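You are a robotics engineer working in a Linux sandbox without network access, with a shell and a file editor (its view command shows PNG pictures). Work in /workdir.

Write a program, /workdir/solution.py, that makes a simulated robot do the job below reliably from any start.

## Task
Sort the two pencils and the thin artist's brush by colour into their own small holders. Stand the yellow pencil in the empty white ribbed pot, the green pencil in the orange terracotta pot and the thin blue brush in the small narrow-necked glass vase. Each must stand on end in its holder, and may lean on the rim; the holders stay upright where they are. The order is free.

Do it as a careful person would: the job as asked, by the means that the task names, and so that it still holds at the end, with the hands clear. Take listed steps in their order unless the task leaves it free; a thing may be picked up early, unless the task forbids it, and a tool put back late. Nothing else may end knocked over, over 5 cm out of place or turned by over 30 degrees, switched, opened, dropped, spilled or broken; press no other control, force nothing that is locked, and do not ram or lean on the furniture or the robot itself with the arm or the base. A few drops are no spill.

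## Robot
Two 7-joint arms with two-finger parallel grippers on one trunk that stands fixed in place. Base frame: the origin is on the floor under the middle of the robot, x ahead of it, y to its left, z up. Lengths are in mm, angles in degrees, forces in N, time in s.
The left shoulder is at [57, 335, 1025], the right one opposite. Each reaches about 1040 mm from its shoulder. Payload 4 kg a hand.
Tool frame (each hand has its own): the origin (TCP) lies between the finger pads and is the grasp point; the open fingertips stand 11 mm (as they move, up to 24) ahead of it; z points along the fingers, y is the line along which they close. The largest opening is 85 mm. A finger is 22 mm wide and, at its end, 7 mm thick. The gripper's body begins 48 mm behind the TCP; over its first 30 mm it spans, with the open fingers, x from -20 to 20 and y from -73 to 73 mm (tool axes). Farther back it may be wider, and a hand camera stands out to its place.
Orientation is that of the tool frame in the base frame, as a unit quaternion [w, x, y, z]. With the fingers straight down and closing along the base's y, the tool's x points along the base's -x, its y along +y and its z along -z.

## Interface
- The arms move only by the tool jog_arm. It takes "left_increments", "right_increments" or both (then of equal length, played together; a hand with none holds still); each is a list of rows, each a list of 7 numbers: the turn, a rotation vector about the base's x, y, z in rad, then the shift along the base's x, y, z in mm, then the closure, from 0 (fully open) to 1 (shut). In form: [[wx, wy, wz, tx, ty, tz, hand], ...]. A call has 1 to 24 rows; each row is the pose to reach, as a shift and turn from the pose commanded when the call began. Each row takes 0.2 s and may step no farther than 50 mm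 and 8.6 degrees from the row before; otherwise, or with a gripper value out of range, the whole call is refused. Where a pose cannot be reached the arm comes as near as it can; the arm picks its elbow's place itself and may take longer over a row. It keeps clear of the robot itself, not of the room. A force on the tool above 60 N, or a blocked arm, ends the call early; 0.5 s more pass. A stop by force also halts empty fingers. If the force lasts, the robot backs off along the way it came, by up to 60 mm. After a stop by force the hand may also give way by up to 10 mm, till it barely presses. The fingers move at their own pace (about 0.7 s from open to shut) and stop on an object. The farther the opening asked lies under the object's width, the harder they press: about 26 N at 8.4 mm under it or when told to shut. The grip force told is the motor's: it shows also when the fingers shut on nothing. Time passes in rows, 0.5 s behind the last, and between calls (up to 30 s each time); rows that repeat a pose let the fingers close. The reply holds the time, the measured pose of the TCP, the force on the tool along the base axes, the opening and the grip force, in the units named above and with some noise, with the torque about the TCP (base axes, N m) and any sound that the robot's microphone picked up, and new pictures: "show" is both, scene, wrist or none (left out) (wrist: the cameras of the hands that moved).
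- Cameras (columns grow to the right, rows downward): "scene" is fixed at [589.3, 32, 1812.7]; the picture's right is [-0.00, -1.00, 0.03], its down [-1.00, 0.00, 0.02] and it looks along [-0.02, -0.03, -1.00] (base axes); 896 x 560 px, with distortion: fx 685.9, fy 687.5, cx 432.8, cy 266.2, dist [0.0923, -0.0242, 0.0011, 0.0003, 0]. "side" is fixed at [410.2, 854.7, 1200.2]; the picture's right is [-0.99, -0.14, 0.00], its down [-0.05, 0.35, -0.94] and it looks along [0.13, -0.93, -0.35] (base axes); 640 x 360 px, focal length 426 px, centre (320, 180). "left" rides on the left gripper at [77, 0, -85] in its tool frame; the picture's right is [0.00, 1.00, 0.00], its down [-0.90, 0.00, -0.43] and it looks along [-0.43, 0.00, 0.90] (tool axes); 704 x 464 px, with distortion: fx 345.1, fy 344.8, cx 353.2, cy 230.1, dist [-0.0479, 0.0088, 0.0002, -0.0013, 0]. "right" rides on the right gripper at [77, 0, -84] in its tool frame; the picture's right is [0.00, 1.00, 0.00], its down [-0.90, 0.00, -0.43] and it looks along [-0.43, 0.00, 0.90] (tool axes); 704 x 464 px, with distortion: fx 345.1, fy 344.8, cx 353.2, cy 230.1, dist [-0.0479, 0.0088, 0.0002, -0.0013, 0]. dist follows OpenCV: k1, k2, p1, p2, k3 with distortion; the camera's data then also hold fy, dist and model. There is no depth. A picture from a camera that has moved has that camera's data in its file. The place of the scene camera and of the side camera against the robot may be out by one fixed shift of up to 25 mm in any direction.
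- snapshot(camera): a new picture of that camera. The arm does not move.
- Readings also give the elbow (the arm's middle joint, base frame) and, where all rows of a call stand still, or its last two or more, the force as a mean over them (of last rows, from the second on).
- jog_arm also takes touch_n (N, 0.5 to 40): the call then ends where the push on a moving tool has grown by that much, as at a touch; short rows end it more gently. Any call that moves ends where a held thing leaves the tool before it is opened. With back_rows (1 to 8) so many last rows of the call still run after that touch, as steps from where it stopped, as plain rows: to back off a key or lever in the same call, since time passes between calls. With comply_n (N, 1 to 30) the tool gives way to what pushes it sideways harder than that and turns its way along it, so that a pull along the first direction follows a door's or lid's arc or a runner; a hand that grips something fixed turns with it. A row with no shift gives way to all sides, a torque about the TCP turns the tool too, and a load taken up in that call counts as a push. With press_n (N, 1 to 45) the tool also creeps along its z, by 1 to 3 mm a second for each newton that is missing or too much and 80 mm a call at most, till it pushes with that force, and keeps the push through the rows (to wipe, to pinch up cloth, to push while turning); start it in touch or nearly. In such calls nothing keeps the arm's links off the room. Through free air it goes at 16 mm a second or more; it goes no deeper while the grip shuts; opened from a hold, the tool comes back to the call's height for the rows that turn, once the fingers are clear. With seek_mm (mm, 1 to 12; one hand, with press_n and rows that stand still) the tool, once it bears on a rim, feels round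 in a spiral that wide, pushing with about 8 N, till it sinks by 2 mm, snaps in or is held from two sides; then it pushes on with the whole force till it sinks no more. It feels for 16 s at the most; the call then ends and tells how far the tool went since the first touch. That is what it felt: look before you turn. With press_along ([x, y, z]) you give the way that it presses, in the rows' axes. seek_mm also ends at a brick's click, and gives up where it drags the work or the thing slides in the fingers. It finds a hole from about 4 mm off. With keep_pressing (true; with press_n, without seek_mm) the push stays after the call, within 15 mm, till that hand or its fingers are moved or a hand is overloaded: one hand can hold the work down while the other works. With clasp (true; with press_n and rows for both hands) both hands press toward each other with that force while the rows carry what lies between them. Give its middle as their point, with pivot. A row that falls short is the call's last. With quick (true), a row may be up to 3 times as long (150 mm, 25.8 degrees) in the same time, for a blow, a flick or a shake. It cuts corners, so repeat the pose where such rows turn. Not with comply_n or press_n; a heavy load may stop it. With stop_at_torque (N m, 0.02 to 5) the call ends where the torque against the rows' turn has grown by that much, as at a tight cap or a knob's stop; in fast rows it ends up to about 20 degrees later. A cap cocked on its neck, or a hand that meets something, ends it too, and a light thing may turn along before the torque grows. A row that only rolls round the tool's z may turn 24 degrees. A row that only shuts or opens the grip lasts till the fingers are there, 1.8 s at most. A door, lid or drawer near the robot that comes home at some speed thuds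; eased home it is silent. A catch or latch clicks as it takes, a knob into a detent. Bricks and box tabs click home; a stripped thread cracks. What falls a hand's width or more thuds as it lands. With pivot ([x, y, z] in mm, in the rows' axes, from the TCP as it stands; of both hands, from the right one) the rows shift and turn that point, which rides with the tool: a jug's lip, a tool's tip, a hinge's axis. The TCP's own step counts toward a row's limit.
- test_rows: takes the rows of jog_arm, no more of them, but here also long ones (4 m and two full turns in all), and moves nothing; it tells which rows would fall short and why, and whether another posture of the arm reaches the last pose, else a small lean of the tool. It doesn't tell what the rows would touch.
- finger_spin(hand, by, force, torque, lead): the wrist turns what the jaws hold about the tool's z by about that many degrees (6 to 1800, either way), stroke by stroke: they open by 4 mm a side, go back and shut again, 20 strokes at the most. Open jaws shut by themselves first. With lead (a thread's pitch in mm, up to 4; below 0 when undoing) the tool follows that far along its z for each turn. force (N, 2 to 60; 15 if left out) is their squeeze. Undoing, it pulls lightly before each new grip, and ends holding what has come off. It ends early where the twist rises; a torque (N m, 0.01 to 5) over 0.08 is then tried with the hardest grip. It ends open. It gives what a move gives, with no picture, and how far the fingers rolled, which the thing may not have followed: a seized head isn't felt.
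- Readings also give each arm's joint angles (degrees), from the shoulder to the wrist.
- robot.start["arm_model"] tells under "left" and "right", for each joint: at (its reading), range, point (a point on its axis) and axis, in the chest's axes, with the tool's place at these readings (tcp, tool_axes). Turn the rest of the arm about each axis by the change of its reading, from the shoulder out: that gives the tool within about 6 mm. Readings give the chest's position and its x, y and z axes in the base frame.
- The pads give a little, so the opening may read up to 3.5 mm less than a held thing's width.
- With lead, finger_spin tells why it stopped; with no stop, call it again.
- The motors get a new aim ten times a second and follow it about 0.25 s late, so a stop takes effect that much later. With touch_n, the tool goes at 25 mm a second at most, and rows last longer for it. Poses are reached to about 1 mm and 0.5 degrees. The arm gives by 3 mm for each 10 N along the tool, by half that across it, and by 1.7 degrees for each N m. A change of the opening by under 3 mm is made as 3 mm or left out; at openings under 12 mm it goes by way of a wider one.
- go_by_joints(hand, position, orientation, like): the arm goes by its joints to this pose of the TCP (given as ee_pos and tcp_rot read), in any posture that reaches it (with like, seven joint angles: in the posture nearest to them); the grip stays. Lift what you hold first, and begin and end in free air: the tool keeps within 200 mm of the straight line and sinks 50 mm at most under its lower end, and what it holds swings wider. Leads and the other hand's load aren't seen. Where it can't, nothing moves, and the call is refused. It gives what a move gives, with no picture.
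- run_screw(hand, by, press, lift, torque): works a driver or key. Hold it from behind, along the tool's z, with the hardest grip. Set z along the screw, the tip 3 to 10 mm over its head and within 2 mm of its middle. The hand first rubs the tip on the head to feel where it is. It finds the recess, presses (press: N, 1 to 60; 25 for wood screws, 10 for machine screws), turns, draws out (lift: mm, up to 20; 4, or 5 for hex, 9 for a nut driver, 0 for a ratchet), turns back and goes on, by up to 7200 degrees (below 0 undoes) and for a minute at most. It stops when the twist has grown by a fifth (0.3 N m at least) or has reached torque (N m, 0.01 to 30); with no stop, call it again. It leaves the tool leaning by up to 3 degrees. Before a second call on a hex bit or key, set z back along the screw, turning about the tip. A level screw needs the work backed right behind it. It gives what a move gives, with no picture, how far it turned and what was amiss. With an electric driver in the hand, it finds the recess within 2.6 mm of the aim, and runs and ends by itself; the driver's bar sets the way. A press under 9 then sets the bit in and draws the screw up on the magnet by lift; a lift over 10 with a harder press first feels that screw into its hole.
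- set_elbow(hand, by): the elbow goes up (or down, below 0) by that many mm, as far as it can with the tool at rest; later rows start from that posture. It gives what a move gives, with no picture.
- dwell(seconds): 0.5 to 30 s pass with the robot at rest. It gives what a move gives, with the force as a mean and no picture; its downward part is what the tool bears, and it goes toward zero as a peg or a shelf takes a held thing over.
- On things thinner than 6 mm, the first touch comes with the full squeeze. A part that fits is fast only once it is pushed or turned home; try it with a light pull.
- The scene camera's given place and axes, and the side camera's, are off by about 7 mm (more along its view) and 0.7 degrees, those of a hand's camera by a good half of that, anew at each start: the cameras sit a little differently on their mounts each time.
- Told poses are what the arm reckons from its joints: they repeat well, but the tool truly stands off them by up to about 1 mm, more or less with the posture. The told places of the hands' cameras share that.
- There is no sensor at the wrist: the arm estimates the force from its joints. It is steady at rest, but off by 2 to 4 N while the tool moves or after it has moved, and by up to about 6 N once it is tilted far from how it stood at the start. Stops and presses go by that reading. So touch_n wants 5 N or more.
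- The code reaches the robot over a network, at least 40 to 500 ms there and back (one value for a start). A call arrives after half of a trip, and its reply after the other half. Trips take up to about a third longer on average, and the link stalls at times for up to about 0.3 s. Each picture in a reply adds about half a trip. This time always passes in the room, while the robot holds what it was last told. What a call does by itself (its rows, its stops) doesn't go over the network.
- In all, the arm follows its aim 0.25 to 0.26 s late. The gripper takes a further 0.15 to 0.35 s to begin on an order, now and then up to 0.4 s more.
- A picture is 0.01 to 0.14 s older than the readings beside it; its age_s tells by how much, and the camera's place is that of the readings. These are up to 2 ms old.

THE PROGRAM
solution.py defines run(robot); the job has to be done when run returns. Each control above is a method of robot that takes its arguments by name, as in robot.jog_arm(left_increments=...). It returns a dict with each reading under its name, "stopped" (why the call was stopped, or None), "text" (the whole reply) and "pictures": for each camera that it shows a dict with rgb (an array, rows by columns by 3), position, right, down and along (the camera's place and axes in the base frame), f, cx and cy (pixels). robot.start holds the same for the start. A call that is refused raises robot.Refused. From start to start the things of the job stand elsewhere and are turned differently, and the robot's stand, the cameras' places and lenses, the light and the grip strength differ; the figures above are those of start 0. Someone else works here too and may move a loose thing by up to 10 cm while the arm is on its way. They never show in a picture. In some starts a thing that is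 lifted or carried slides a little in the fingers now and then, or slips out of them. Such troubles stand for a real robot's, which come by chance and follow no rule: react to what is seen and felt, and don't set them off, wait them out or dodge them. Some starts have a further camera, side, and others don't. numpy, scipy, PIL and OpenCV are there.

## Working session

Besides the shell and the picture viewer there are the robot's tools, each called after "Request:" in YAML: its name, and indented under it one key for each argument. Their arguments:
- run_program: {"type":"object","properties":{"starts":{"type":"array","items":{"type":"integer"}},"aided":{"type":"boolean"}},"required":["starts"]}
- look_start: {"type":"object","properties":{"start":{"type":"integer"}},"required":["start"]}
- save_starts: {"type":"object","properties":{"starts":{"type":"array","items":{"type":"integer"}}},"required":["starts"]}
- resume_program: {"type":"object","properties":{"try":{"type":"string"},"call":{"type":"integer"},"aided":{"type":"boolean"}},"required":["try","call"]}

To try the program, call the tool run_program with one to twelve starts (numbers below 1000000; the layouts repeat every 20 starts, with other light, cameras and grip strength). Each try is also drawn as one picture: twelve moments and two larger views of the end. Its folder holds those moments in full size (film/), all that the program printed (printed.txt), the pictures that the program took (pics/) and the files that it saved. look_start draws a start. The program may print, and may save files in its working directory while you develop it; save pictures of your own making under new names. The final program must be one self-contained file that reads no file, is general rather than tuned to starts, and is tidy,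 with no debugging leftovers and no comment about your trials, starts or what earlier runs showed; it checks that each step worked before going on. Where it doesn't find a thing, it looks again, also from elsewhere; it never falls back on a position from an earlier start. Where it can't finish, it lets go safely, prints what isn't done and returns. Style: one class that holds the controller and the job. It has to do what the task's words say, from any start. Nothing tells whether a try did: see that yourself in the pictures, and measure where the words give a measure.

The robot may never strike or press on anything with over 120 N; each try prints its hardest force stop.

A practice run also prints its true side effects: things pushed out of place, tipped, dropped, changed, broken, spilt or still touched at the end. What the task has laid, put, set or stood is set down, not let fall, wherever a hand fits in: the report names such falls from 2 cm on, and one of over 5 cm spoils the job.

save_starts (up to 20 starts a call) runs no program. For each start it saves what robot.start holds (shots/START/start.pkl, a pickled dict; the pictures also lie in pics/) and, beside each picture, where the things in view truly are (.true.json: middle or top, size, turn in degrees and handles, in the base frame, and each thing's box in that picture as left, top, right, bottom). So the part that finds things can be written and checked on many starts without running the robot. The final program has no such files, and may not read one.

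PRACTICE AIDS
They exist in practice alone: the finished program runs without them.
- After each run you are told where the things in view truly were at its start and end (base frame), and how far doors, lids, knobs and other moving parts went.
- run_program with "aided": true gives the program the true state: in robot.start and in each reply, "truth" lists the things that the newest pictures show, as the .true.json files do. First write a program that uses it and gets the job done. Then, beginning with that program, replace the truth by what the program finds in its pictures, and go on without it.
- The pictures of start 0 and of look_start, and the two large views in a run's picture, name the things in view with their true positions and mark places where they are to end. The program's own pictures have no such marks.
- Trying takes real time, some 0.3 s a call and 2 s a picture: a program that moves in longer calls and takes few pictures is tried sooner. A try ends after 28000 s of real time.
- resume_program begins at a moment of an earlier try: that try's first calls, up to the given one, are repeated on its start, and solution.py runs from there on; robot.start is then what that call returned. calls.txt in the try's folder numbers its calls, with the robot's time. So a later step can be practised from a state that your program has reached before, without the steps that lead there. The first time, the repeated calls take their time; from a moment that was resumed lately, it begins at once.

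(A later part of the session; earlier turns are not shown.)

Request:
run_program:
  starts: [700,701,702,703,704,705,706,707,708,709]
  aided: false

```text
start 700: the program ran to its end; ended at 362 s after 153 calls; force stops 0; side effects: none; picture: runs/050_start700/film.png
truly, at the start (base frame, mm): pencil middle [583.0, 273.0, 764.0], turned 102.0 degrees; ribbed pot middle [775.0, 104.0, 807.0], turned -91.0 degrees; pencil middle [584.0, 39.0, 764.0], turned -55.0 degrees; spare pot top [789.0, -54.0, 767.0], turned 173.0 degrees; art brush middle [580.0, -80.0, 765.0], turned 0.0 degrees; bud vase top [457.0, -224.0, 772.0], turned -62.0 degrees; bud vase middle [457.0, -224.0, 835.0], turned -62.0 degrees
truly, at the end (base frame, mm): pencil middle [815.0, 85.0, 850.0], turned -19.0 degrees; ribbed pot middle [775.0, 104.0, 807.0], turned -91.0 degrees; pencil middle [828.0, -82.0, 852.0], turned -29.0 degrees; spare pot top [789.0, -54.0, 767.0], turned 173.0 degrees; art brush middle [457.0, -225.0, 885.0], turned 95.0 degrees; bud vase top [457.0, -224.0, 772.0], turned -62.0 degrees; hand vacuum power button middle [766.0, 533.0, 912.0], slid to -0.0 (shut 0.0, open 2.0)
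truly, parts that move: left table drawer slides from 0 (shut) to 290 (open) mm: 0 at the start, 0 to 0 on the way, 0 at the end; hand vacuum power button slides from 0 (shut) to 2 (open) mm: -0 at the start, -0 to -0 on the way, -0 at the end; right table drawer slides from 0 (shut) to 290 (open) mm: 0 at the start, 0 to 0 on the way, 0 at the end; ink pad lid turns from 0 (shut) to 172 (open) degrees: 172 at the start, 172 to 172 on the way, 172 at the end; specimen scale tare button slides from 0 (shut) to 2 (open) mm: -0 at the start, -0 to -0 on the way, -0 at the end; fossils drawer slides from 0 (shut) to 150 (open) mm: 0 at the start, 0 to 0 on the way, 0 at the end

start 701: the program ran to its end; ended at 359 s after 154 calls; force stops 0; side effects: none; picture: runs/050_start701/film.png
truly, at the start (base frame, mm): pencil middle [580.0, 167.0, 764.0], turned 161.0 degrees; ribbed pot middle [795.0, 122.0, 807.0], turned -18.0 degrees; pencil middle [459.0, 49.0, 764.0], turned 55.0 degrees; spare pot top [707.0, -51.0, 767.0], turned -100.0 degrees; art brush middle [510.0, -186.0, 765.0], turned -56.0 degrees; bud vase top [656.0, -224.0, 772.0], turned 85.0 degrees; bud vase middle [656.0, -224.0, 835.0], turned 85.0 degrees; rubber stamp middle [675.0, -320.0, 799.0], turned -90.0 degrees; small moss ball middle [695.0, 335.0, 850.0], turned -90.0 degrees; terracotta pot middle [707.0, -51.0, 809.0], turned -100.0 degrees; moss crumb middle [664.0, 253.0, 763.0], turned -22.0 degrees; ink pad middle [765.0, -245.0, 766.0], turned -81.0 degrees
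truly, at the end (base frame, mm): pencil middle [819.0, 161.0, 851.0], turned 66.0 degrees; ribbed pot middle [795.0, 122.0, 807.0], turned -18.0 degrees; pencil middle [751.0, -33.0, 852.0], turned 23.0 degrees; spare pot top [707.0, -51.0, 767.0], turned -100.0 degrees; art brush middle [655.0, -225.0, 885.0], turned -56.0 degrees; bud vase top [656.0, -224.0, 772.0], turned 85.0 degrees; hand vacuum power button middle [716.0, 533.0, 912.0], slid to -0.0 (shut 0.0, open 2.0)
truly, parts that move: hand vacuum power button slides from 0 (shut) to 2 (open) mm: -0 at the start, -0 to -0 on the way, -0 at the end; specimen scale tare button slides from 0 (shut) to 2 (open) mm: -0 at the start, -0 to -0 on the way, -0 at the end; ink pad lid turns from 0 (shut) to 172 (open) degrees: 172 at the start, 172 to 172 on the way, 172 at the end
Trying again: the blue brush is not where it was seen.

start 702: the program ran to its end; ended at 299 s after 136 calls; force stops 0; side effects: none; picture: runs/050_start702/film.png
truly, at the start (base frame, mm): pencil middle [641.0, 99.0, 764.0], turned -119.0 degrees; ribbed pot middle [846.0, 71.0, 807.0], turned -91.0 degrees; pencil middle [486.0, -14.0, 764.0], turned 112.0 degrees; spare pot top [680.0, -94.0, 767.0], turned -57.0 degrees; art brush middle [538.0, -224.0, 765.0], turned 95.0 degrees; bud vase top [635.0, -254.0, 772.0], turned 108.0 degrees; small moss ball middle [745.0, 285.0, 850.0], turned -90.0 degrees; bud vase middle [635.0, -254.0, 835.0], turned 108.0 degrees; terracotta pot middle [680.0, -94.0, 809.0], turned -57.0 degrees; moss crumb middle [714.0, 203.0, 763.0], turned -22.0 degrees; moss crumb middle [732.0, 153.0, 764.0], turned -59.0 degrees
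truly, at the end (base frame, mm): pencil middle [891.0, 60.0, 852.0], turned -11.0 degrees; ribbed pot middle [846.0, 71.0, 807.0], turned -90.0 degrees; pencil middle [725.0, -77.0, 852.0], turned 29.0 degrees; spare pot top [680.0, -94.0, 767.0], turned -57.0 degrees; art brush middle [634.0, -254.0, 885.0], turned 68.0 degrees; bud vase top [635.0, -254.0, 772.0], turned 108.0 degrees; hand vacuum power button middle [766.0, 483.0, 912.0], slid to -0.0 (shut 0.0, open 2.0)
truly, parts that move: hand vacuum power button slides from 0 (shut) to 2 (open) mm: -0 at the start, -0 to -0 on the way, -0 at the end; ink pad lid turns from 0 (shut) to 172 (open) degrees: 172 at the start, 172 to 172 on the way, 172 at the end; specimen scale tare button slides from 0 (shut) to 2 (open) mm: -0 at the start, -0 to -0 on the way, -0 at the end

start 703: the program ran to its end; ended at 392 s after 172 calls; force stops 0; side effects: none; picture: runs/050_start703/film.png
truly, at the start (base frame, mm): pencil middle [557.0, 294.0, 764.0], turned 110.0 degrees; ribbed pot middle [822.0, 175.0, 807.0], turned -12.0 degrees; pencil middle [543.0, 60.0, 764.0], turned -132.0 degrees; spare pot top [786.0, 18.0, 767.0], turned -80.0 degrees; art brush middle [656.0, 32.0, 765.0], turned 75.0 degrees; bud vase top [623.0, -344.0, 772.0], turned 117.0 degrees; bud vase middle [623.0, -344.0, 835.0], turned 117.0 degrees; rubber stamp middle [725.0, -270.0, 799.0], turned -90.0 degrees; small moss ball middle [745.0, 385.0, 850.0], turned -90.0 degrees
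truly, at the end (base frame, mm): pencil middle [867.0, 166.0, 851.0], turned -5.0 degrees; ribbed pot middle [822.0, 175.0, 807.0], turned -12.0 degrees; pencil middle [831.0, 36.0, 852.0], turned 21.0 degrees; spare pot top [786.0, 18.0, 767.0], turned -80.0 degrees; art brush middle [621.0, -344.0, 885.0], turned -65.0 degrees; bud vase top [623.0, -344.0, 772.0], turned 117.0 degrees
truly, parts that move: hand vacuum power button slides from 0 (shut) to 2 (open) mm: -0 at the start, -0 to -0 on the way, -0 at the end; specimen scale tare button slides from 0 (shut) to 2 (open) mm: -0 at the start, -0 to -0 on the way, -0 at the end; ink pad lid turns from 0 (shut) to 172 (open) degrees: 172 at the start, 172 to 172 on the way, 172 at the end
Trying again: the yellow pencil has slipped out of the fingers.
Trying again: the yellow pencil is not where it was seen.

start 704: the program ran to its end; ended at 326 s after 136 calls; force stops 0; side effects: none; picture: runs/050_start704/film.png
truly, at the start (base frame, mm): pencil middle [441.0, 178.0, 764.0], turned 44.0 degrees; ribbed pot middle [730.0, 48.0, 807.0], turned 88.0 degrees; pencil middle [490.0, 19.0, 764.0], turned 153.0 degrees; spare pot top [730.0, -100.0, 767.0], turned -90.0 degrees; art brush middle [492.0, -176.0, 765.0], turned 126.0 degrees; bud vase top [455.0, -372.0, 772.0], turned 47.0 degrees; bud vase middle [455.0, -372.0, 835.0], turned 47.0 degrees; rubber stamp middle [675.0, -370.0, 799.0], turned -90.0 degrees
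truly, at the end (base frame, mm): pencil middle [770.0, 27.0, 851.0], turned -18.0 degrees; ribbed pot middle [730.0, 48.0, 807.0], turned 88.0 degrees; pencil middle [777.0, -89.0, 851.0], turned 21.0 degrees; spare pot top [730.0, -100.0, 767.0], turned -90.0 degrees; art brush middle [455.0, -372.0, 884.0], turned 83.0 degrees; bud vase top [455.0, -372.0, 772.0], turned 47.0 degrees; bud vase middle [455.0, -372.0, 835.0], turned 47.0 degrees; hand vacuum power button middle [716.0, 483.0, 912.0], slid to -0.0 (shut 0.0, open 2.0)
truly, parts that move: hand vacuum power button slides from 0 (shut) to 2 (open) mm: -0 at the start, -0 to -0 on the way, -0 at the end; specimen scale tare button slides from 0 (shut) to 2 (open) mm: -0 at the start, -0 to -0 on the way, -0 at the end; right table drawer slides from 0 (shut) to 290 (open) mm: 0 at the start, 0 to 0 on the way, 0 at the end; ink pad lid turns from 0 (shut) to 172 (open) degrees: 172 at the start, 172 to 172 on the way, 172 at the end; left table drawer slides from 0 (shut) to 290 (open) mm: 0 at the start, 0 to 0 on the way, 0 at the end

start 705: the program ran to its end; ended at 346 s after 140 calls; force stops 0; side effects: none; picture: runs/050_start705/film.png
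truly, at the start (base frame, mm): pencil middle [550.0, 318.0, 764.0], turned 123.0 degrees; ribbed pot middle [797.0, 159.0, 807.0], turned -29.0 degrees; pencil middle [431.0, 125.0, 764.0], turned -79.0 degrees; spare pot top [734.0, -13.0, 767.0], turned -9.0 degrees; art brush middle [378.0, -20.0, 765.0], turned 92.0 degrees; bud vase top [579.0, -124.0, 772.0], turned 117.0 degrees; bud vase middle [579.0, -124.0, 835.0], turned 117.0 degrees; small moss ball middle [695.0, 385.0, 850.0], turned -90.0 degrees; moss crumb middle [664.0, 303.0, 763.0], turned -22.0 degrees; grey pot middle [695.0, 385.0, 791.0], turned -90.0 degrees; moss crumb middle [682.0, 253.0, 764.0], turned -59.0 degrees; moss crumb middle [690.0, 315.0, 764.0], turned 2.0 degrees; moss crumb middle [720.0, 294.0, 764.0], turned -75.0 degrees; hand vacuum power button middle [716.0, 583.0, 912.0], slid to -0.0 (shut 0.0, open 2.0); terracotta pot middle [734.0, -13.0, 809.0], turned -9.0 degrees; moss crumb middle [742.0, 329.0, 764.0], turned 8.0 degrees
truly, at the end (base frame, mm): pencil middle [840.0, 146.0, 851.0], turned -2.0 degrees; ribbed pot middle [797.0, 159.0, 807.0], turned -29.0 degrees; pencil middle [781.0, -22.0, 851.0], turned -6.0 degrees; spare pot top [734.0, -13.0, 767.0], turned -9.0 degrees; art brush middle [578.0, -125.0, 885.0], turned 120.0 degrees; bud vase top [579.0, -124.0, 772.0], turned 117.0 degrees; hand vacuum power button middle [716.0, 583.0, 912.0], slid to -0.0 (shut 0.0, open 2.0); small moss ball middle [695.0, 385.0, 850.0], turned -90.0 degrees
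truly, parts that move: hand vacuum power button slides from 0 (shut) to 2 (open) mm: -0 at the start, -0 to -0 on the way, -0 at the end; specimen scale tare button slides from 0 (shut) to 2 (open) mm: -0 at the start, -0 to -0 on the way, -0 at the end; ink pad lid turns from 0 (shut) to 172 (open) degrees: 172 at the start, 172 to 172 on the way, 172 at the end; fossils drawer slides from 0 (shut) to 150 (open) mm: 0 at the start, 0 to 0 on the way, 0 at the end

start 706: the program ran to its end; ended at 344 s after 151 calls; force stops 0; side effects: none; picture: runs/050_start706/film.png
truly, at the start (base frame, mm): pencil middle [565.0, 241.0, 764.0], turned 178.0 degrees; ribbed pot middle [747.0, 105.0, 807.0], turned 59.0 degrees; pencil middle [418.0, 99.0, 764.0], turned -114.0 degrees; spare pot top [730.0, -50.0, 767.0], turned -90.0 degrees; art brush middle [475.0, -79.0, 765.0], turned 15.0 degrees; bud vase top [521.0, -345.0, 772.0], turned -68.0 degrees; bud vase middle [521.0, -345.0, 835.0], turned -68.0 degrees; small moss ball middle [695.0, 335.0, 850.0], turned -90.0 degrees; moss crumb middle [664.0, 253.0, 763.0], turned -22.0 degrees
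truly, at the end (base frame, mm): pencil middle [761.0, 147.0, 851.0], turned 79.0 degrees; ribbed pot middle [747.0, 105.0, 807.0], turned 59.0 degrees; pencil middle [770.0, -24.0, 852.0], turned 33.0 degrees; spare pot top [730.0, -50.0, 767.0], turned -90.0 degrees; art brush middle [520.0, -345.0, 885.0], turned -91.0 degrees; bud vase top [521.0, -345.0, 772.0], turned -68.0 degrees; hand vacuum power button middle [716.0, 533.0, 912.0], slid to -0.0 (shut 0.0, open 2.0); bud vase middle [521.0, -345.0, 835.0], turned -68.0 degrees
truly, parts that move: hand vacuum power button slides from 0 (shut) to 2 (open) mm: -0 at the start, -0 to -0 on the way, -0 at the end; specimen scale tare button slides from 0 (shut) to 2 (open) mm: -0 at the start, -0 to -0 on the way, -0 at the end; ink pad lid turns from 0 (shut) to 172 (open) degrees: 172 at the start, 172 to 172 on the way, 172 at the end
Trying again: the green pencil is not where it was seen.

start 707: the program ran to its end; ended at 345 s after 135 calls; force stops 0; side effects: none; picture: runs/050_start707/film.png
truly, at the start (base frame, mm): pencil middle [563.0, 165.0, 764.0], turned -43.0 degrees; ribbed pot middle [810.0, 130.0, 807.0], turned -90.0 degrees; pencil middle [495.0, 54.0, 764.0], turned -6.0 degrees; spare pot top [709.0, -70.0, 767.0], turned 110.0 degrees; art brush middle [493.0, -70.0, 765.0], turned -35.0 degrees; bud vase top [409.0, -259.0, 772.0], turned -2.0 degrees; bud vase middle [409.0, -259.0, 835.0], turned -2.0 degrees; small moss ball middle [695.0, 335.0, 850.0], turned -90.0 degrees; rubber stamp middle [675.0, -320.0, 799.0], turned -90.0 degrees; terracotta pot middle [709.0, -70.0, 809.0], turned 110.0 degrees; moss crumb middle [664.0, 253.0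, 763.0], turned -22.0 degrees; moss crumb middle [682.0, 203.0, 764.0], turned -59.0 degrees; moss crumb middle [690.0, 265.0, 764.0], turned 2.0 degrees
truly, at the end (base frame, mm): pencil middle [855.0, 121.0, 851.0], turned 7.0 degrees; ribbed pot middle [810.0, 130.0, 807.0], turned -90.0 degrees; pencil middle [753.0, -54.0, 851.0], turned 24.0 degrees; spare pot top [709.0, -70.0, 767.0], turned 110.0 degrees; art brush middle [409.0, -258.0, 885.0], turned -138.0 degrees; bud vase top [409.0, -259.0, 772.0], turned -2.0 degrees; hand vacuum power button middle [716.0, 533.0, 912.0], slid to -0.0 (shut 0.0, open 2.0); bud vase middle [409.0, -259.0, 835.0], turned -2.0 degrees
truly, parts that move: hand vacuum power button slides from 0 (shut) to 2 (open) mm: -0 at the start, -0 to -0 on the way, -0 at the end; specimen scale tare button slides from 0 (shut) to 2 (open) mm: -0 at the start, -0 to -0 on the way, -0 at the end; ink pad lid turns from 0 (shut) to 172 (open) degrees: 172 at the start, 172 to 172 on the way, 172 at the end; fossils drawer slides from 0 (shut) to 150 (open) mm: 0 at the start, 0 to 0 on the way, 0 at the end

start 708: the program ran to its end; ended at 359 s after 161 calls; force stops 0; side effects: none; picture: runs/050_start708/film.png
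truly, at the start (base frame, mm): pencil middle [467.0, 185.0, 764.0], turned 42.0 degrees; ribbed pot middle [719.0, 35.0, 807.0], turned 87.0 degrees; pencil middle [458.0, -3.0, 764.0], turned -108.0 degrees; spare pot top [680.0, -100.0, 767.0], turned -90.0 degrees; art brush middle [570.0, -184.0, 765.0], turned 98.0 degrees; bud vase top [519.0, -469.0, 772.0], turned -50.0 degrees; bud vase middle [519.0, -469.0, 835.0], turned -50.0 degrees; small moss ball middle [645.0, 285.0, 850.0], turned -90.0 degrees
truly, at the end (base frame, mm): pencil middle [758.0, 59.0, 851.0], turned 26.0 degrees; ribbed pot middle [719.0, 35.0, 807.0], turned 87.0 degrees; pencil middle [720.0, -126.0, 852.0], turned -34.0 degrees; spare pot top [680.0, -100.0, 767.0], turned -90.0 degrees; art brush middle [518.0, -470.0, 884.0], turned 146.0 degrees; bud vase top [519.0, -469.0, 772.0], turned -50.0 degrees; hand vacuum power button middle [666.0, 483.0, 912.0], slid to -0.0 (shut 0.0, open 2.0); bud vase middle [519.0, -469.0, 835.0], turned -50.0 degrees; hand vacuum middle [660.0, 563.0, 836.0], turned -86.0 degrees; small moss ball middle [645.0, 285.0, 850.0], turned -90.0 degrees
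truly, parts that move: hand vacuum power button slides from 0 (shut) to 2 (open) mm: -0 at the start, -0 to -0 on the way, -0 at the end; ink pad lid turns from 0 (shut) to 172 (open) degrees: 172 at the start, 172 to 172 on the way, 172 at the end; specimen scale tare button slides from 0 (shut) to 2 (open) mm: -0 at the start, -0 to -0 on the way, -0 at the end

start 709: the program ran to its end; ended at 332 s after 150 calls; force stops 0; side effects: none; picture: runs/050_start709/film.png
truly, at the start (base frame, mm): pencil middle [575.0, 160.0, 764.0], turned 116.0 degrees; ribbed pot middle [965.0, -18.0, 807.0], turned 8.0 degrees; pencil middle [547.0, -18.0, 764.0], turned -180.0 degrees; spare pot top [778.0, 137.0, 767.0], turned -111.0 degrees; art brush middle [541.0, -200.0, 765.0], turned 110.0 degrees; bud vase top [688.0, -15.0, 772.0], turned 74.0 degrees; rubber stamp middle [675.0, -320.0, 799.0], turned -90.0 degrees; small moss ball middle [695.0, 335.0, 850.0], turned -90.0 degrees; bud vase middle [688.0, -15.0, 835.0], turned 74.0 degrees
truly, at the end (base frame, mm): pencil middle [978.0, -62.0, 851.0], turned -65.0 degrees; ribbed pot middle [965.0, -18.0, 807.0], turned 7.0 degrees; pencil middle [802.0, 178.0, 851.0], turned 64.0 degrees; spare pot top [778.0, 137.0, 767.0], turned -111.0 degrees; art brush middle [688.0, -15.0, 885.0], turned 24.0 degrees; bud vase top [688.0, -15.0, 772.0], turned 74.0 degrees; hand vacuum power button middle [716.0, 533.0, 912.0], slid to -0.0 (shut 0.0, open 2.0)
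truly, parts that move: hand vacuum power button slides from 0 (shut) to 2 (open) mm: -0 at the start, -0 to -0 on the way, -0 at the end; specimen scale tare button slides from 0 (shut) to 2 (open) mm: -0 at the start, -0 to -0 on the way, -0 at the end; fossils drawer slides from 0 (shut) to 150 (open) mm: 0 at the start, 0 to 0 on the way, 0 at the end; ink pad lid turns from 0 (shut) to 172 (open) degrees: 172 at the start, 172 to 172 on the way, 172 at the end; labels drawer slides from 0 (shut) to 150 (open) mm: 0 at the start, 0 to 0 on the way, 0 at the end; shells drawer slides from 0 (shut) to 150 (open) mm: 0 at the start, 0 to 0 on the way, 0 at the end; keys drawer slides from 0 (shut) to 150 (open) mm: 0 at the start, 0 to 0 on the way, 0 at the end
Trying again: the green pencil is not where it was seen.
```

```bash
cd /workdir && ls runs/050_start703 runs/050_start703/film && cat > dev/ends.py <<'E'
import sys,glob,cv2,numpy as np
tiles=[]
for d in sorted(glob.glob(f'/workdir/runs/{sys.argv[1]}_start*')):
    im=cv2.imread(d+'/film.png'); t=cv2.resize(im[600:,640:],(480,300),interpolation=cv2.INTER_AREA)
    cv2.putText(t,d.split('start')[-1],(20,290),0,0.9,(255,255,255),2); tiles.append(t)
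while len(tiles)%3: tiles.append(np.zeros_like(tiles[0]))
cv2.imwrite('/workdir/ends_%s.png'%sys.argv[1],np.vstack([np.hstack(tiles[i:i+3]) for i in range(0,len(tiles),3)]))
E
python3 dev/ends.py 050; ls runs/050_start703/pics | tail -5
```

```text
runs/050_start703:
calls.txt
film
film.png
pics
printed.txt
solution.py

runs/050_start703/film:
00_0s.png
01_28s.png
02_50s.png
03_70s.png
04_108s.png
05_143s.png
06_169s.png
07_208s.png
08_252s.png
09_303s.png
10_339s.png
11_392s.png
201_left.png
202_right.json
202_right.png
203_scene.json
203_scene.png
```

View /workdir/ends_050.png

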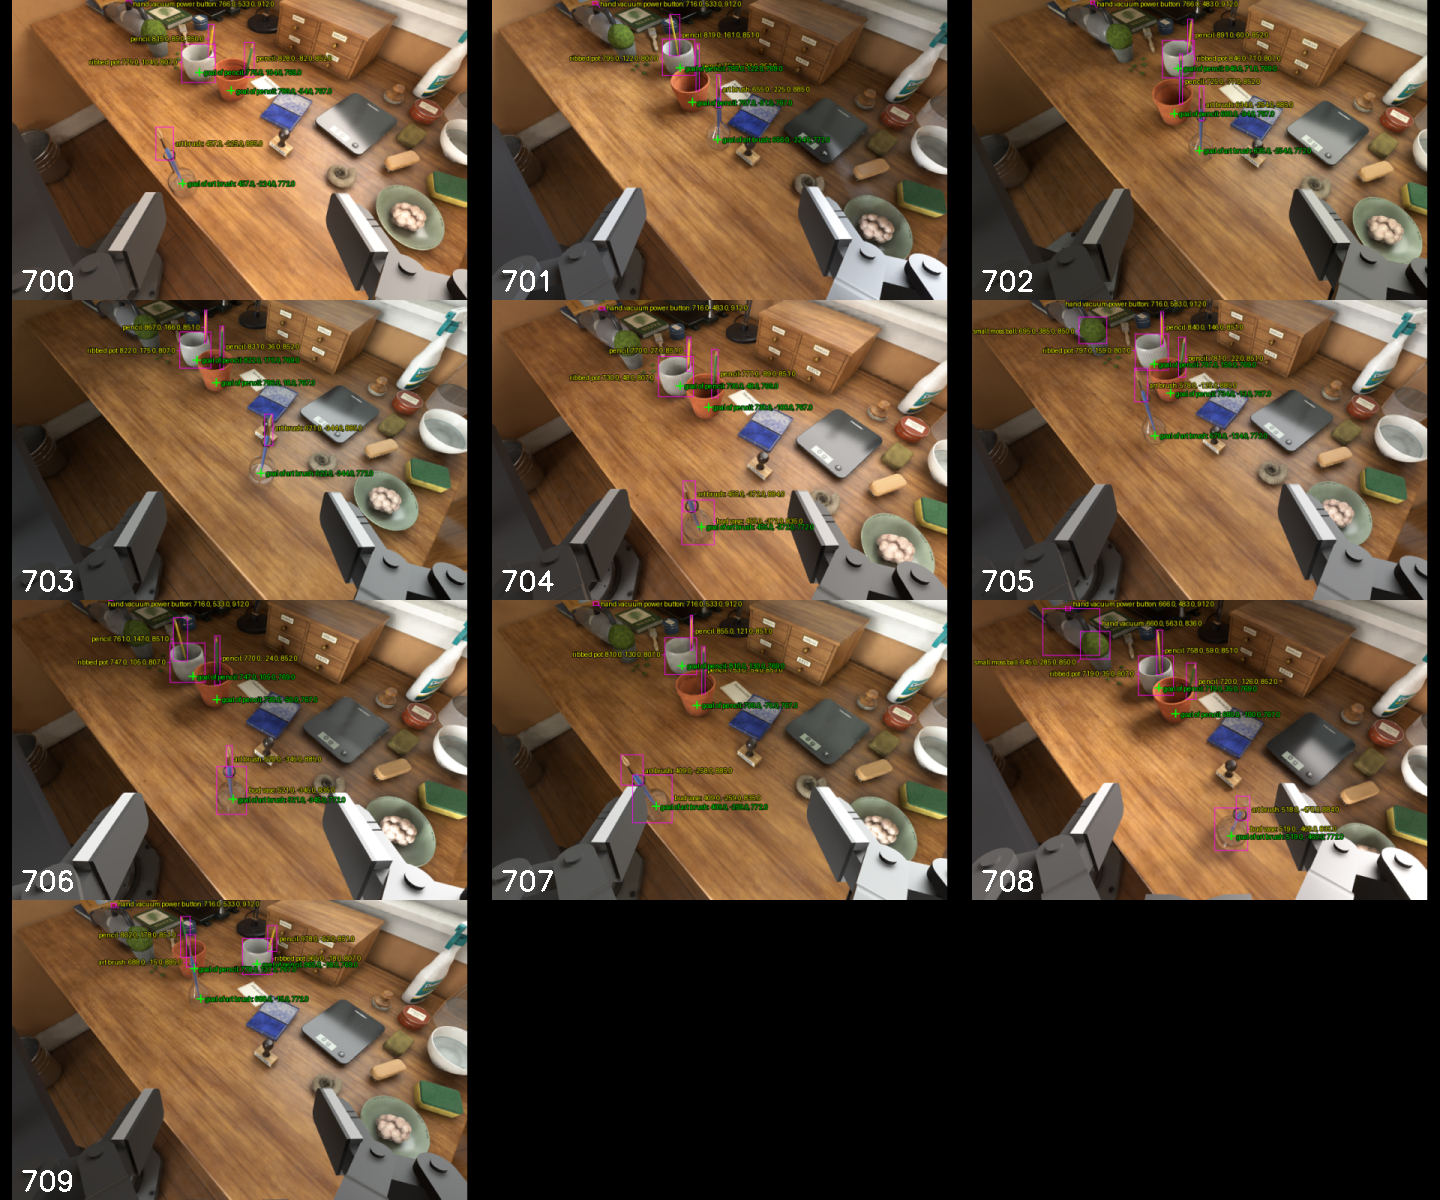

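Request:
run_program:
  starts: [710,711,712,713,714,715,716,717,718,719]
  aided: false

```text
start 710: the program ran to its end; ended at 316 s after 146 calls; force stops 0; side effects: none; picture: runs/051_start710/film.png
truly, at the start (base frame, mm): pencil middle [470.0, 322.0, 764.0], turned 175.0 degrees; ribbed pot middle [961.0, 36.0, 807.0], turned -3.0 degrees; pencil middle [451.0, 129.0, 764.0], turned -27.0 degrees; spare pot top [730.0, 0.0, 767.0], turned -90.0 degrees; art brush middle [549.0, 13.0, 765.0], turned 24.0 degrees; bud vase top [459.0, -246.0, 772.0], turned 35.0 degrees; bud vase middle [459.0, -246.0, 835.0], turned 35.0 degrees; rubber stamp middle [675.0, -270.0, 799.0], turned -90.0 degrees; small moss ball middle [695.0, 385.0, 850.0], turned -90.0 degrees; moss crumb middle [682.0, 253.0, 764.0], turned -59.0 degrees; moss crumb middle [664.0, 303.0, 763.0], turned -22.0 degrees; moss crumb middle [690.0, 315.0, 764.0], turned 2.0 degrees; terracotta pot middle [730.0, 0.0, 809.0], turned -90.0 degrees; moss crumb middle [720.0, 294.0, 764.0], turned -75.0 degrees; grey pot middle [695.0, 385.0, 791.0], turned -90.0 degrees
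truly, at the end (base frame, mm): pencil middle [918.0, 50.0, 851.0], turned 158.0 degrees; ribbed pot middle [961.0, 36.0, 807.0], turned -3.0 degrees; pencil middle [777.0, -10.0, 851.0], turned -5.0 degrees; spare pot top [730.0, 0.0, 767.0], turned -90.0 degrees; art brush middle [459.0, -246.0, 885.0], turned -76.0 degrees; bud vase top [459.0, -246.0, 772.0], turned 35.0 degrees; hand vacuum power button middle [716.0, 583.0, 912.0], slid to -0.0 (shut 0.0, open 2.0); small moss ball middle [695.0, 385.0, 850.0], turned -90.0 degrees
truly, parts that move: hand vacuum power button slides from 0 (shut) to 2 (open) mm: -0 at the start, -0 to -0 on the way, -0 at the end; specimen scale tare button slides from 0 (shut) to 2 (open) mm: -0 at the start, -0 to -0 on the way, -0 at the end; left table drawer slides from 0 (shut) to 290 (open) mm: 0 at the start, 0 to 0 on the way, 0 at the end; fossils drawer slides from 0 (shut) to 150 (open) mm: 0 at the start, 0 to 0 on the way, 0 at the end; ink pad lid turns from 0 (shut) to 172 (open) degrees: 172 at the start, 172 to 172 on the way, 172 at the end; labels drawer slides from 0 (shut) to 150 (open) mm: 0 at the start, 0 to 0 on the way, 0 at the end; desk lamp switch slides from 0 (shut) to 2 (open) mm: -0 at the start, -0 to -0 on the way, -0 at the end; shells drawer slides from 0 (shut) to 150 (open) mm: 0 at the start, 0 to 0 on the way, 0 at the end

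start 711: the program ran to its end; ended at 313 s after 136 calls; force stops 0; side effects: none; picture: runs/051_start711/film.png
truly, at the start (base frame, mm): pencil middle [547.0, 199.0, 764.0], turned 169.0 degrees; ribbed pot middle [785.0, 151.0, 807.0], turned 81.0 degrees; pencil middle [506.0, 33.0, 764.0], turned 119.0 degrees; spare pot top [723.0, -18.0, 767.0], turned -178.0 degrees; art brush middle [547.0, -118.0, 765.0], turned -7.0 degrees; bud vase top [484.0, -275.0, 772.0], turned 152.0 degrees; small moss ball middle [695.0, 335.0, 850.0], turned -90.0 degrees; bud vase middle [484.0, -275.0, 835.0], turned 152.0 degrees; moss crumb middle [664.0, 253.0, 763.0], turned -22.0 degrees; moss crumb middle [682.0, 203.0, 764.0], turned -59.0 degrees; moss crumb middle [690.0, 265.0, 764.0], turned 2.0 degrees; grey pot middle [695.0, 335.0, 791.0], turned -90.0 degrees
truly, at the end (base frame, mm): pencil middle [810.0, 189.0, 851.0], turned 64.0 degrees; ribbed pot middle [785.0, 151.0, 807.0], turned 81.0 degrees; pencil middle [767.0, -2.0, 852.0], turned 30.0 degrees; spare pot top [723.0, -18.0, 767.0], turned -178.0 degrees; art brush middle [484.0, -275.0, 885.0], turned 60.0 degrees; bud vase top [484.0, -275.0, 772.0], turned 152.0 degrees; hand vacuum power button middle [716.0, 533.0, 912.0], slid to -0.0 (shut 0.0, open 2.0); bud vase middle [484.0, -275.0, 835.0], turned 152.0 degrees
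truly, parts that move: hand vacuum power button slides from 0 (shut) to 2 (open) mm: -0 at the start, -0 to -0 on the way, -0 at the end; specimen scale tare button slides from 0 (shut) to 2 (open) mm: -0 at the start, -0 to -0 on the way, -0 at the end; ink pad lid turns from 0 (shut) to 172 (open) degrees: 172 at the start, 172 to 172 on the way, 172 at the end

start 712: the program ran to its end; ended at 356 s after 161 calls; force stops 0; side effects: none; picture: runs/051_start712/film.png
truly, at the start (base frame, mm): pencil middle [624.0, 207.0, 764.0], turned 86.0 degrees; ribbed pot middle [761.0, 127.0, 807.0], turned 0.0 degrees; pencil middle [504.0, 122.0, 764.0], turned 1.0 degrees; spare pot top [735.0, -25.0, 767.0], turned 7.0 degrees; art brush middle [531.0, 43.0, 765.0], turned 10.0 degrees; bud vase top [532.0, -308.0, 772.0], turned 115.0 degrees; bud vase middle [532.0, -308.0, 835.0], turned 115.0 degrees; rubber stamp middle [675.0, -270.0, 799.0], turned -90.0 degrees; small moss ball middle [695.0, 385.0, 850.0], turned -90.0 degrees; moss crumb middle [664.0, 303.0, 763.0], turned -22.0 degrees; moss crumb middle [682.0, 253.0, 764.0], turned -59.0 degrees; moss crumb middle [690.0, 315.0, 764.0], turned 2.0 degrees; terracotta pot middle [735.0, -25.0, 809.0], turned 7.0 degrees; grey pot middle [695.0, 385.0, 791.0], turned -90.0 degrees
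truly, at the end (base frame, mm): pencil middle [804.0, 143.0, 851.0], turned 17.0 degrees; ribbed pot middle [761.0, 127.0, 807.0], turned 0.0 degrees; pencil middle [779.0, -44.0, 852.0], turned -24.0 degrees; spare pot top [735.0, -25.0, 767.0], turned 7.0 degrees; art brush middle [531.0, -307.0, 885.0], turned -72.0 degrees; bud vase top [532.0, -308.0, 772.0], turned 115.0 degrees; hand vacuum power button middle [716.0, 583.0, 912.0], slid to -0.0 (shut 0.0, open 2.0); bud vase middle [532.0, -308.0, 835.0], turned 115.0 degrees; small moss ball middle [695.0, 385.0, 850.0], turned -90.0 degrees
truly, parts that move: hand vacuum power button slides from 0 (shut) to 2 (open) mm: -0 at the start, -0 to -0 on the way, -0 at the end; specimen scale tare button slides from 0 (shut) to 2 (open) mm: -0 at the start, -0 to -0 on the way, -0 at the end; right table drawer slides from 0 (shut) to 290 (open) mm: 0 at the start, 0 to 0 on the way, 0 at the end; ink pad lid turns from 0 (shut) to 172 (open) degrees: 172 at the start, 172 to 172 on the way, 172 at the end; fossils drawer slides from 0 (shut) to 150 (open) mm: 0 at the start, 0 to 0 on the way, 0 at the end
Trying again: the green pencil has slipped out of the fingers.

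start 713: the program ran to its end; ended at 392 s after 154 calls; force stops 0; side effects: none; picture: runs/051_start713/film.png
truly, at the start (base frame, mm): pencil middle [539.0, 146.0, 764.0], turned -109.0 degrees; ribbed pot middle [819.0, 111.0, 807.0], turned -172.0 degrees; pencil middle [469.0, -33.0, 764.0], turned -177.0 degrees; spare pot top [665.0, 70.0, 767.0], turned -84.0 degrees; art brush middle [563.0, -106.0, 765.0], turned 167.0 degrees; bud vase top [580.0, -342.0, 772.0], turned -175.0 degrees; bud vase middle [580.0, -342.0, 835.0], turned -175.0 degrees; rubber stamp middle [675.0, -320.0, 799.0], turned -90.0 degrees; terracotta pot middle [665.0, 70.0, 809.0], turned -84.0 degrees; ink pad middle [765.0, -245.0, 766.0], turned -81.0 degrees; small moss ball middle [695.0, 335.0, 850.0], turned -90.0 degrees
truly, at the end (base frame, mm): pencil middle [863.0, 100.0, 851.0], turned -11.0 degrees; ribbed pot middle [819.0, 111.0, 807.0], turned -172.0 degrees; pencil middle [708.0, 49.0, 852.0], turned -20.0 degrees; spare pot top [665.0, 70.0, 767.0], turned -84.0 degrees; art brush middle [580.0, -342.0, 885.0], turned -50.0 degrees; bud vase top [580.0, -342.0, 772.0], turned -175.0 degrees; hand vacuum power button middle [716.0, 533.0, 912.0], slid to -0.0 (shut 0.0, open 2.0); bud vase middle [580.0, -342.0, 835.0], turned -175.0 degrees
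truly, parts that move: hand vacuum power button slides from 0 (shut) to 2 (open) mm: -0 at the start, -0 to -0 on the way, -0 at the end; specimen scale tare button slides from 0 (shut) to 2 (open) mm: -0 at the start, -0 to -0 on the way, -0 at the end; ink pad lid turns from 0 (shut) to 172 (open) degrees: 172 at the start, 172 to 172 on the way, 172 at the end
Trying again: the blue brush is not where it was seen.

start 714: the program ran to its end; ended at 351 s after 138 calls; force stops 0; side effects: none; picture: runs/051_start714/film.png
truly, at the start (base frame, mm): pencil middle [563.0, 99.0, 764.0], turned 115.0 degrees; ribbed pot middle [790.0, 61.0, 807.0], turned -17.0 degrees; pencil middle [463.0, -5.0, 764.0], turned 62.0 degrees; spare pot top [948.0, -33.0, 767.0], turned -88.0 degrees; art brush middle [608.0, -130.0, 765.0], turned 83.0 degrees; bud vase top [503.0, -208.0, 772.0], turned 68.0 degrees; bud vase middle [503.0, -208.0, 835.0], turned 68.0 degrees; small moss ball middle [745.0, 285.0, 850.0], turned -90.0 degrees; moss crumb middle [714.0, 203.0, 763.0], turned -22.0 degrees; moss crumb middle [732.0, 153.0, 764.0], turned -59.0 degrees; moss crumb middle [740.0, 215.0, 764.0], turned 2.0 degrees; grey pot middle [745.0, 285.0, 791.0], turned -90.0 degrees
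truly, at the end (base frame, mm): pencil middle [830.0, 41.0, 851.0], turned -22.0 degrees; ribbed pot middle [790.0, 61.0, 807.0], turned -17.0 degrees; pencil middle [988.0, -60.0, 852.0], turned -32.0 degrees; spare pot top [948.0, -33.0, 767.0], turned -87.0 degrees; art brush middle [504.0, -209.0, 885.0], turned 66.0 degrees; bud vase top [503.0, -208.0, 772.0], turned 68.0 degrees; hand vacuum power button middle [766.0, 483.0, 912.0], slid to -0.0 (shut 0.0, open 2.0)
truly, parts that move: hand vacuum power button slides from 0 (shut) to 2 (open) mm: -0 at the start, -0 to -0 on the way, -0 at the end; ink pad lid turns from 0 (shut) to 172 (open) degrees: 172 at the start, 172 to 172 on the way, 172 at the end; fossils drawer slides from 0 (shut) to 150 (open) mm: 0 at the start, 0 to 0 on the way, 0 at the end; labels drawer slides from 0 (shut) to 150 (open) mm: 0 at the start, 0 to 0 on the way, 0 at the end; shells drawer slides from 0 (shut) to 150 (open) mm: 0 at the start, 0 to 0 on the way, 0 at the end; desk lamp switch slides from 0 (shut) to 2 (open) mm: -0 at the start, -0 to -0 on the way, -0 at the end; specimen scale tare button slides from 0 (shut) to 2 (open) mm: -0 at the start, -0 to -0 on the way, -0 at the end

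start 715: the program ran to its end; ended at 502 s after 215 calls; force stops 0; side effects: none; picture: runs/051_start715/film.png
truly, at the start (base frame, mm): pencil middle [513.0, 162.0, 764.0], turned 12.0 degrees; ribbed pot middle [845.0, 75.0, 807.0], turned 17.0 degrees; pencil middle [493.0, 20.0, 764.0], turned 152.0 degrees; spare pot top [789.0, -75.0, 767.0], turned 93.0 degrees; art brush middle [655.0, -128.0, 765.0], turned -121.0 degrees; bud vase top [656.0, -394.0, 772.0], turned 79.0 degrees; bud vase middle [656.0, -394.0, 835.0], turned 79.0 degrees; rubber stamp middle [725.0, -370.0, 799.0], turned -90.0 degrees; small moss ball middle [745.0, 285.0, 850.0], turned -90.0 degrees; moss crumb middle [714.0, 203.0, 763.0], turned -22.0 degrees
truly, at the end (base frame, mm): pencil middle [887.0, 59.0, 852.0], turned -27.0 degrees; ribbed pot middle [845.0, 75.0, 807.0], turned 17.0 degrees; pencil middle [800.0, -121.0, 852.0], turned -80.0 degrees; spare pot top [789.0, -75.0, 767.0], turned 93.0 degrees; art brush middle [655.0, -394.0, 885.0], turned 30.0 degrees; bud vase top [656.0, -394.0, 772.0], turned 79.0 degrees; hand vacuum power button middle [766.0, 483.0, 912.0], slid to -0.0 (shut 0.0, open 2.0)
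truly, parts that move: hand vacuum power button slides from 0 (shut) to 2 (open) mm: -0 at the start, -0 to -0 on the way, -0 at the end; ink pad lid turns from 0 (shut) to 172 (open) degrees: 172 at the start, 172 to 172 on the way, 172 at the end; left table drawer slides from 0 (shut) to 290 (open) mm: 0 at the start, 0 to 0 on the way, 0 at the end; right table drawer slides from 0 (shut) to 290 (open) mm: 0 at the start, 0 to 0 on the way, 0 at the end; specimen scale tare button slides from 0 (shut) to 2 (open) mm: -0 at the start, -0 to -0 on the way, -0 at the end
Trying again: the green pencil has slipped out of the fingers.
Trying again: the green pencil has slipped out of the fingers.
Trying again: the green pencil has slipped out of the fingers.

start 716: the program ran to its end; ended at 394 s after 156 calls; force stops 0; side effects: none; picture: runs/051_start716/film.png
truly, at the start (base frame, mm): pencil middle [486.0, 195.0, 764.0], turned 148.0 degrees; ribbed pot middle [818.0, 242.0, 807.0], turned -79.0 degrees; pencil middle [530.0, 100.0, 764.0], turned 0.0 degrees; spare pot top [792.0, 77.0, 767.0], turned -117.0 degrees; art brush middle [450.0, -11.0, 765.0], turned 134.0 degrees; bud vase top [515.0, -207.0, 772.0], turned 123.0 degrees; bud vase middle [515.0, -207.0, 835.0], turned 123.0 degrees; small moss ball middle [695.0, 385.0, 850.0], turned -90.0 degrees; moss crumb middle [664.0, 303.0, 763.0], turned -22.0 degrees; rubber stamp middle [675.0, -270.0, 799.0], turned -90.0 degrees; moss crumb middle [682.0, 253.0, 764.0], turned -59.0 degrees
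truly, at the end (base frame, mm): pencil middle [859.0, 220.0, 851.0], turned -23.0 degrees; ribbed pot middle [818.0, 242.0, 807.0], turned -79.0 degrees; pencil middle [835.0, 57.0, 852.0], turned -23.0 degrees; spare pot top [792.0, 77.0, 767.0], turned -117.0 degrees; art brush middle [515.0, -209.0, 885.0], turned 66.0 degrees; bud vase top [515.0, -207.0, 772.0], turned 123.0 degrees; hand vacuum power button middle [716.0, 583.0, 912.0], slid to -0.0 (shut 0.0, open 2.0); small moss ball middle [695.0, 385.0, 850.0], turned -90.0 degrees
truly, parts that move: hand vacuum power button slides from 0 (shut) to 2 (open) mm: -0 at the start, -0 to -0 on the way, -0 at the end; specimen scale tare button slides from 0 (shut) to 2 (open) mm: -0 at the start, -0 to -0 on the way, -0 at the end; ink pad lid turns from 0 (shut) to 172 (open) degrees: 172 at the start, 172 to 172 on the way, 172 at the end; fossils drawer slides from 0 (shut) to 150 (open) mm: 0 at the start, 0 to 0 on the way, 0 at the end; shells drawer slides from 0 (shut) to 150 (open) mm: 0 at the start, 0 to 0 on the way, 0 at the end
Trying again: the blue brush is not where it was seen.

start 717: the program ran to its end; ended at 365 s after 174 calls; force stops 0; side effects: none; picture: runs/051_start717/film.png
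truly, at the start (base frame, mm): pencil middle [393.0, 116.0, 764.0], turned -5.0 degrees; ribbed pot middle [709.0, 50.0, 807.0], turned 90.0 degrees; pencil middle [450.0, -3.0, 764.0], turned 155.0 degrees; spare pot top [847.0, -38.0, 767.0], turned -94.0 degrees; art brush middle [492.0, -216.0, 765.0], turned -95.0 degrees; bud vase top [428.0, -145.0, 772.0], turned -84.0 degrees; bud vase middle [428.0, -145.0, 835.0], turned -84.0 degrees; small moss ball middle [645.0, 285.0, 850.0], turned -90.0 degrees; rubber stamp middle [625.0, -370.0, 799.0], turned -90.0 degrees; moss crumb middle [614.0, 203.0, 763.0], turned -22.0 degrees; moss crumb middle [632.0, 153.0, 764.0], turned -59.0 degrees; moss crumb middle [640.0, 215.0, 764.0], turned 2.0 degrees; grey pot middle [645.0, 285.0, 791.0], turned -90.0 degrees; moss crumb middle [670.0, 194.0, 764.0], turned -75.0 degrees; moss crumb middle [692.0, 229.0, 764.0], turned 8.0 degrees; ink pad middle [715.0, -295.0, 766.0], turned -81.0 degrees
truly, at the end (base frame, mm): pencil middle [750.0, 32.0, 852.0], turned -21.0 degrees; ribbed pot middle [709.0, 50.0, 807.0], turned 90.0 degrees; pencil middle [871.0, 4.0, 851.0], turned 61.0 degrees; spare pot top [847.0, -38.0, 767.0], turned -94.0 degrees; art brush middle [429.0, -146.0, 885.0], turned 56.0 degrees; bud vase top [428.0, -145.0, 772.0], turned -84.0 degrees; hand vacuum power button middle [666.0, 483.0, 912.0], slid to -0.0 (shut 0.0, open 2.0); hand vacuum middle [660.0, 563.0, 836.0], turned -86.0 degrees; small moss ball middle [645.0, 285.0, 850.0], turned -90.0 degrees
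truly, parts that move: hand vacuum power button slides from 0 (shut) to 2 (open) mm: -0 at the start, -0 to -0 on the way, -0 at the end; ink pad lid turns from 0 (shut) to 172 (open) degrees: 172 at the start, 172 to 172 on the way, 172 at the end; specimen scale tare button slides from 0 (shut) to 2 (open) mm: -0 at the start, -0 to -0 on the way, -0 at the end; fossils drawer slides from 0 (shut) to 150 (open) mm: 0 at the start, 0 to 0 on the way, 0 at the end; shells drawer slides from 0 (shut) to 150 (open) mm: 0 at the start, 0 to 0 on the way, 0 at the end; desk lamp switch slides from 0 (shut) to 2 (open) mm: -0 at the start, -0 to -0 on the way, -0 at the end; labels drawer slides from 0 (shut) to 150 (open) mm: 0 at the start, 0 to 0 on the way, 0 at the end
Trying again: the yellow pencil is not where it was seen.
Trying again: the green pencil has slipped out of the fingers.

start 718: the program ran to its end; ended at 474 s after 196 calls; force stops 0; side effects: none; picture: runs/051_start718/film.png
truly, at the start (base frame, mm): pencil middle [543.0, 173.0, 764.0], turned -70.0 degrees; ribbed pot middle [1015.0, 29.0, 807.0], turned 79.0 degrees; pencil middle [464.0, 96.0, 764.0], turned -104.0 degrees; spare pot top [685.0, -194.0, 767.0], turned 83.0 degrees; art brush middle [580.0, -80.0, 765.0], turned 0.0 degrees; bud vase top [548.0, -210.0, 772.0], turned -157.0 degrees; bud vase middle [548.0, -210.0, 835.0], turned -157.0 degrees; terracotta pot middle [685.0, -194.0, 809.0], turned 83.0 degrees
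truly, at the end (base frame, mm): pencil middle [996.0, 70.0, 851.0], turned 108.0 degrees; ribbed pot middle [1015.0, 29.0, 807.0], turned 79.0 degrees; pencil middle [724.0, -223.0, 852.0], turned -33.0 degrees; spare pot top [686.0, -195.0, 767.0], turned 84.0 degrees; art brush middle [548.0, -210.0, 885.0], turned 66.0 degrees; bud vase top [548.0, -210.0, 772.0], turned -157.0 degrees; hand vacuum power button middle [766.0, 533.0, 912.0], slid to -0.0 (shut 0.0, open 2.0)
truly, parts that move: hand vacuum power button slides from 0 (shut) to 2 (open) mm: -0 at the start, -0 to -0 on the way, -0 at the end; ink pad lid turns from 0 (shut) to 172 (open) degrees: 172 at the start, 172 to 172 on the way, 172 at the end; specimen scale tare button slides from 0 (shut) to 2 (open) mm: -0 at the start, -0 to -0 on the way, -0 at the end; fossils drawer slides from 0 (shut) to 150 (open) mm: 0 at the start, 0 to 0 on the way, 0 at the end; desk lamp switch slides from 0 (shut) to 2 (open) mm: -0 at the start, -0 to -0 on the way, -0 at the end; labels drawer slides from 0 (shut) to 150 (open) mm: 0 at the start, 0 to 0 on the way, 0 at the end
Trying again: the yellow pencil has slipped out of the fingers.
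Trying again: the green pencil is not where it was seen.
Trying again: the green pencil has slipped out of the fingers.

start 719: the program ran to its end; ended at 515 s after 232 calls; force stops 0; side effects: none; picture: runs/051_start719/film.png
truly, at the start (base frame, mm): pencil middle [565.0, 210.0, 764.0], turned 66.0 degrees; ribbed pot middle [966.0, -36.0, 807.0], turned 174.0 degrees; pencil middle [438.0, 7.0, 764.0], turned 134.0 degrees; spare pot top [658.0, -2.0, 767.0], turned 71.0 degrees; art brush middle [530.0, -130.0, 765.0], turned 0.0 degrees; bud vase top [499.0, -218.0, 772.0], turned 106.0 degrees; bud vase middle [499.0, -218.0, 835.0], turned 106.0 degrees; terracotta pot middle [658.0, -2.0, 809.0], turned 71.0 degrees; rubber stamp middle [675.0, -370.0, 799.0], turned -90.0 degrees
truly, at the end (base frame, mm): pencil middle [946.0, -77.0, 851.0], turned 60.0 degrees; ribbed pot middle [966.0, -36.0, 807.0], turned 174.0 degrees; pencil middle [703.0, 15.0, 852.0], turned 25.0 degrees; spare pot top [658.0, -2.0, 767.0], turned 71.0 degrees; art brush middle [499.0, -218.0, 885.0], turned -67.0 degrees; bud vase top [499.0, -218.0, 772.0], turned 106.0 degrees; hand vacuum power button middle [716.0, 483.0, 912.0], slid to -0.0 (shut 0.0, open 2.0)
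truly, parts that move: hand vacuum power button slides from 0 (shut) to 2 (open) mm: -0 at the start, -0 to -0 on the way, -0 at the end; specimen scale tare button slides from 0 (shut) to 2 (open) mm: -0 at the start, -0 to -0 on the way, -0 at the end; ink pad lid turns from 0 (shut) to 172 (open) degrees: 172 at the start, 172 to 172 on the way, 172 at the end; fossils drawer slides from 0 (shut) to 150 (open) mm: 0 at the start, 0 to 0 on the way, 0 at the end; labels drawer slides from 0 (shut) to 150 (open) mm: 0 at the start, 0 to 0 on the way, 0 at the end; shells drawer slides from 0 (shut) to 150 (open) mm: 0 at the start, 0 to 0 on the way, 0 at the end; desk lamp switch slides from 0 (shut) to 2 (open) mm: -0 at the start, -0 to -0 on the way, -0 at the end; keys drawer slides from 0 (shut) to 150 (open) mm: 0 at the start, 0 to 0 on the way, 0 at the end
Trying again: the green pencil is not where it was seen.
Trying again: the green pencil is not where it was seen.
Trying again: the green pencil is not where it was seen.
Trying again: the green pencil is not where it was seen.
```

```bash
cd /workdir && md5sum solution.py && cat dev/clean.py && cat dev/mont.py && ls runs/051_start719/pics | grep png | tr '\n' ' ' && cat runs/051_start719/printed.txt | head
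```

```text
b93881698913aa589d1c69d9ddfaa391  solution.py
import sys,glob,json,os; sys.path.insert(0,'/workdir/dev')
from lib import *
np.set_printoptions(suppress=True,linewidth=200,precision=1)
def load(run):
    V={}
    for f in sorted(glob.glob(f'/workdir/runs/{run}/pics/*.png')):
        n,c=os.path.basename(f)[:-4].split('_')
        if c=='side': continue
        j=f[:-4]+'.json'
        if not os.path.exists(j): j=f'/workdir/runs/{run}/pics/000_{c}.json'
        V[f'{int(n)}{c[0]}']=make_view(dict(json.load(open(j)),rgb=cv2.imread(f)[...,::-1]),c)
    names=list(V); end=[i for i,k in enumerate(names) if k.endswith('s')][1]
    sv=[V[k] for k in names[:end+1] if k!='0s']
    e,left=calibrate(sv); M=dict(zip(CAMERAS,e))
    s=Record(gains={}); Sorter.balance_colours(s,sv)
    for v in V.values(): mount(v,M[v.camera]); v.gain=s.gains[v.camera]
    return V
import sys,numpy as np
from PIL import Image
def mont(ims,cols,out,scale=1):
    ims=[Image.open(i).convert('RGB') if isinstance(i,str) else Image.fromarray(i) for i in ims]
    ims=[i.resize((int(i.width*scale),int(i.height*scale)),Image.LANCZOS) for i in ims]
    w=max(i.width for i in ims);h=max(i.height for i in ims)
    M=Image.new('RGB',(w*cols,h*((len(ims)+cols-1)//cols)))
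    for k,i in enumerate(ims): M.paste(i,(k%cols*w,k//cols*h))
    M.save(out)
if __name__=='__main__': mont(sys.argv[4:],int(sys.argv[2]),sys.argv[1],float(sys.argv[3]))
000_left.png 000_right.png 000_scene.png 000_side.png 004_left.png 008_left.png 010_left.png 012_left.png 016_left.png 018_left.png 021_left.png 025_left.png 029_right.png 033_right.png 035_right.png 037_right.png 041_right.png 043_right.png 046_right.png 050_right.png 051_scene.png 052_left.png 054_right.png 055_scene.png 059_left.png 064_right.png 069_left.png 071_left.png 085_right.png 087_right.png 089_right.png 102_left.png 103_right.png 104_scene.png 107_right.png 110_right.png 117_left.png 118_right.png 119_scene.png 122_right.png 123_right.png 125_right.png 133_left.png 134_right.png 135_scene.png 138_right.png 139_right.png 141_right.png 148_left.png 149_right.png 150_scene.png 153_right.png 155_right.png 167_left.png 169_left.png 171_left.png 186_left.png 187_right.png 188_scene.png 194_right.png 195_right.png 197_right.png 204_left.png 205_right.png 206_scene.png 225_left.png 226_right.png 227_scene.png 231_left.png 233_left.png 243_right.png 245_right.png 247_right.png 258_left.png 259_right.png 260_scene.png 262_left.png 265_right.png Trying again: the green pencil is not where it was seen.
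Trying again: the green pencil is not where it was seen.
Trying again: the green pencil is not where it was seen.
Trying again: the green pencil is not where it was seen.
```

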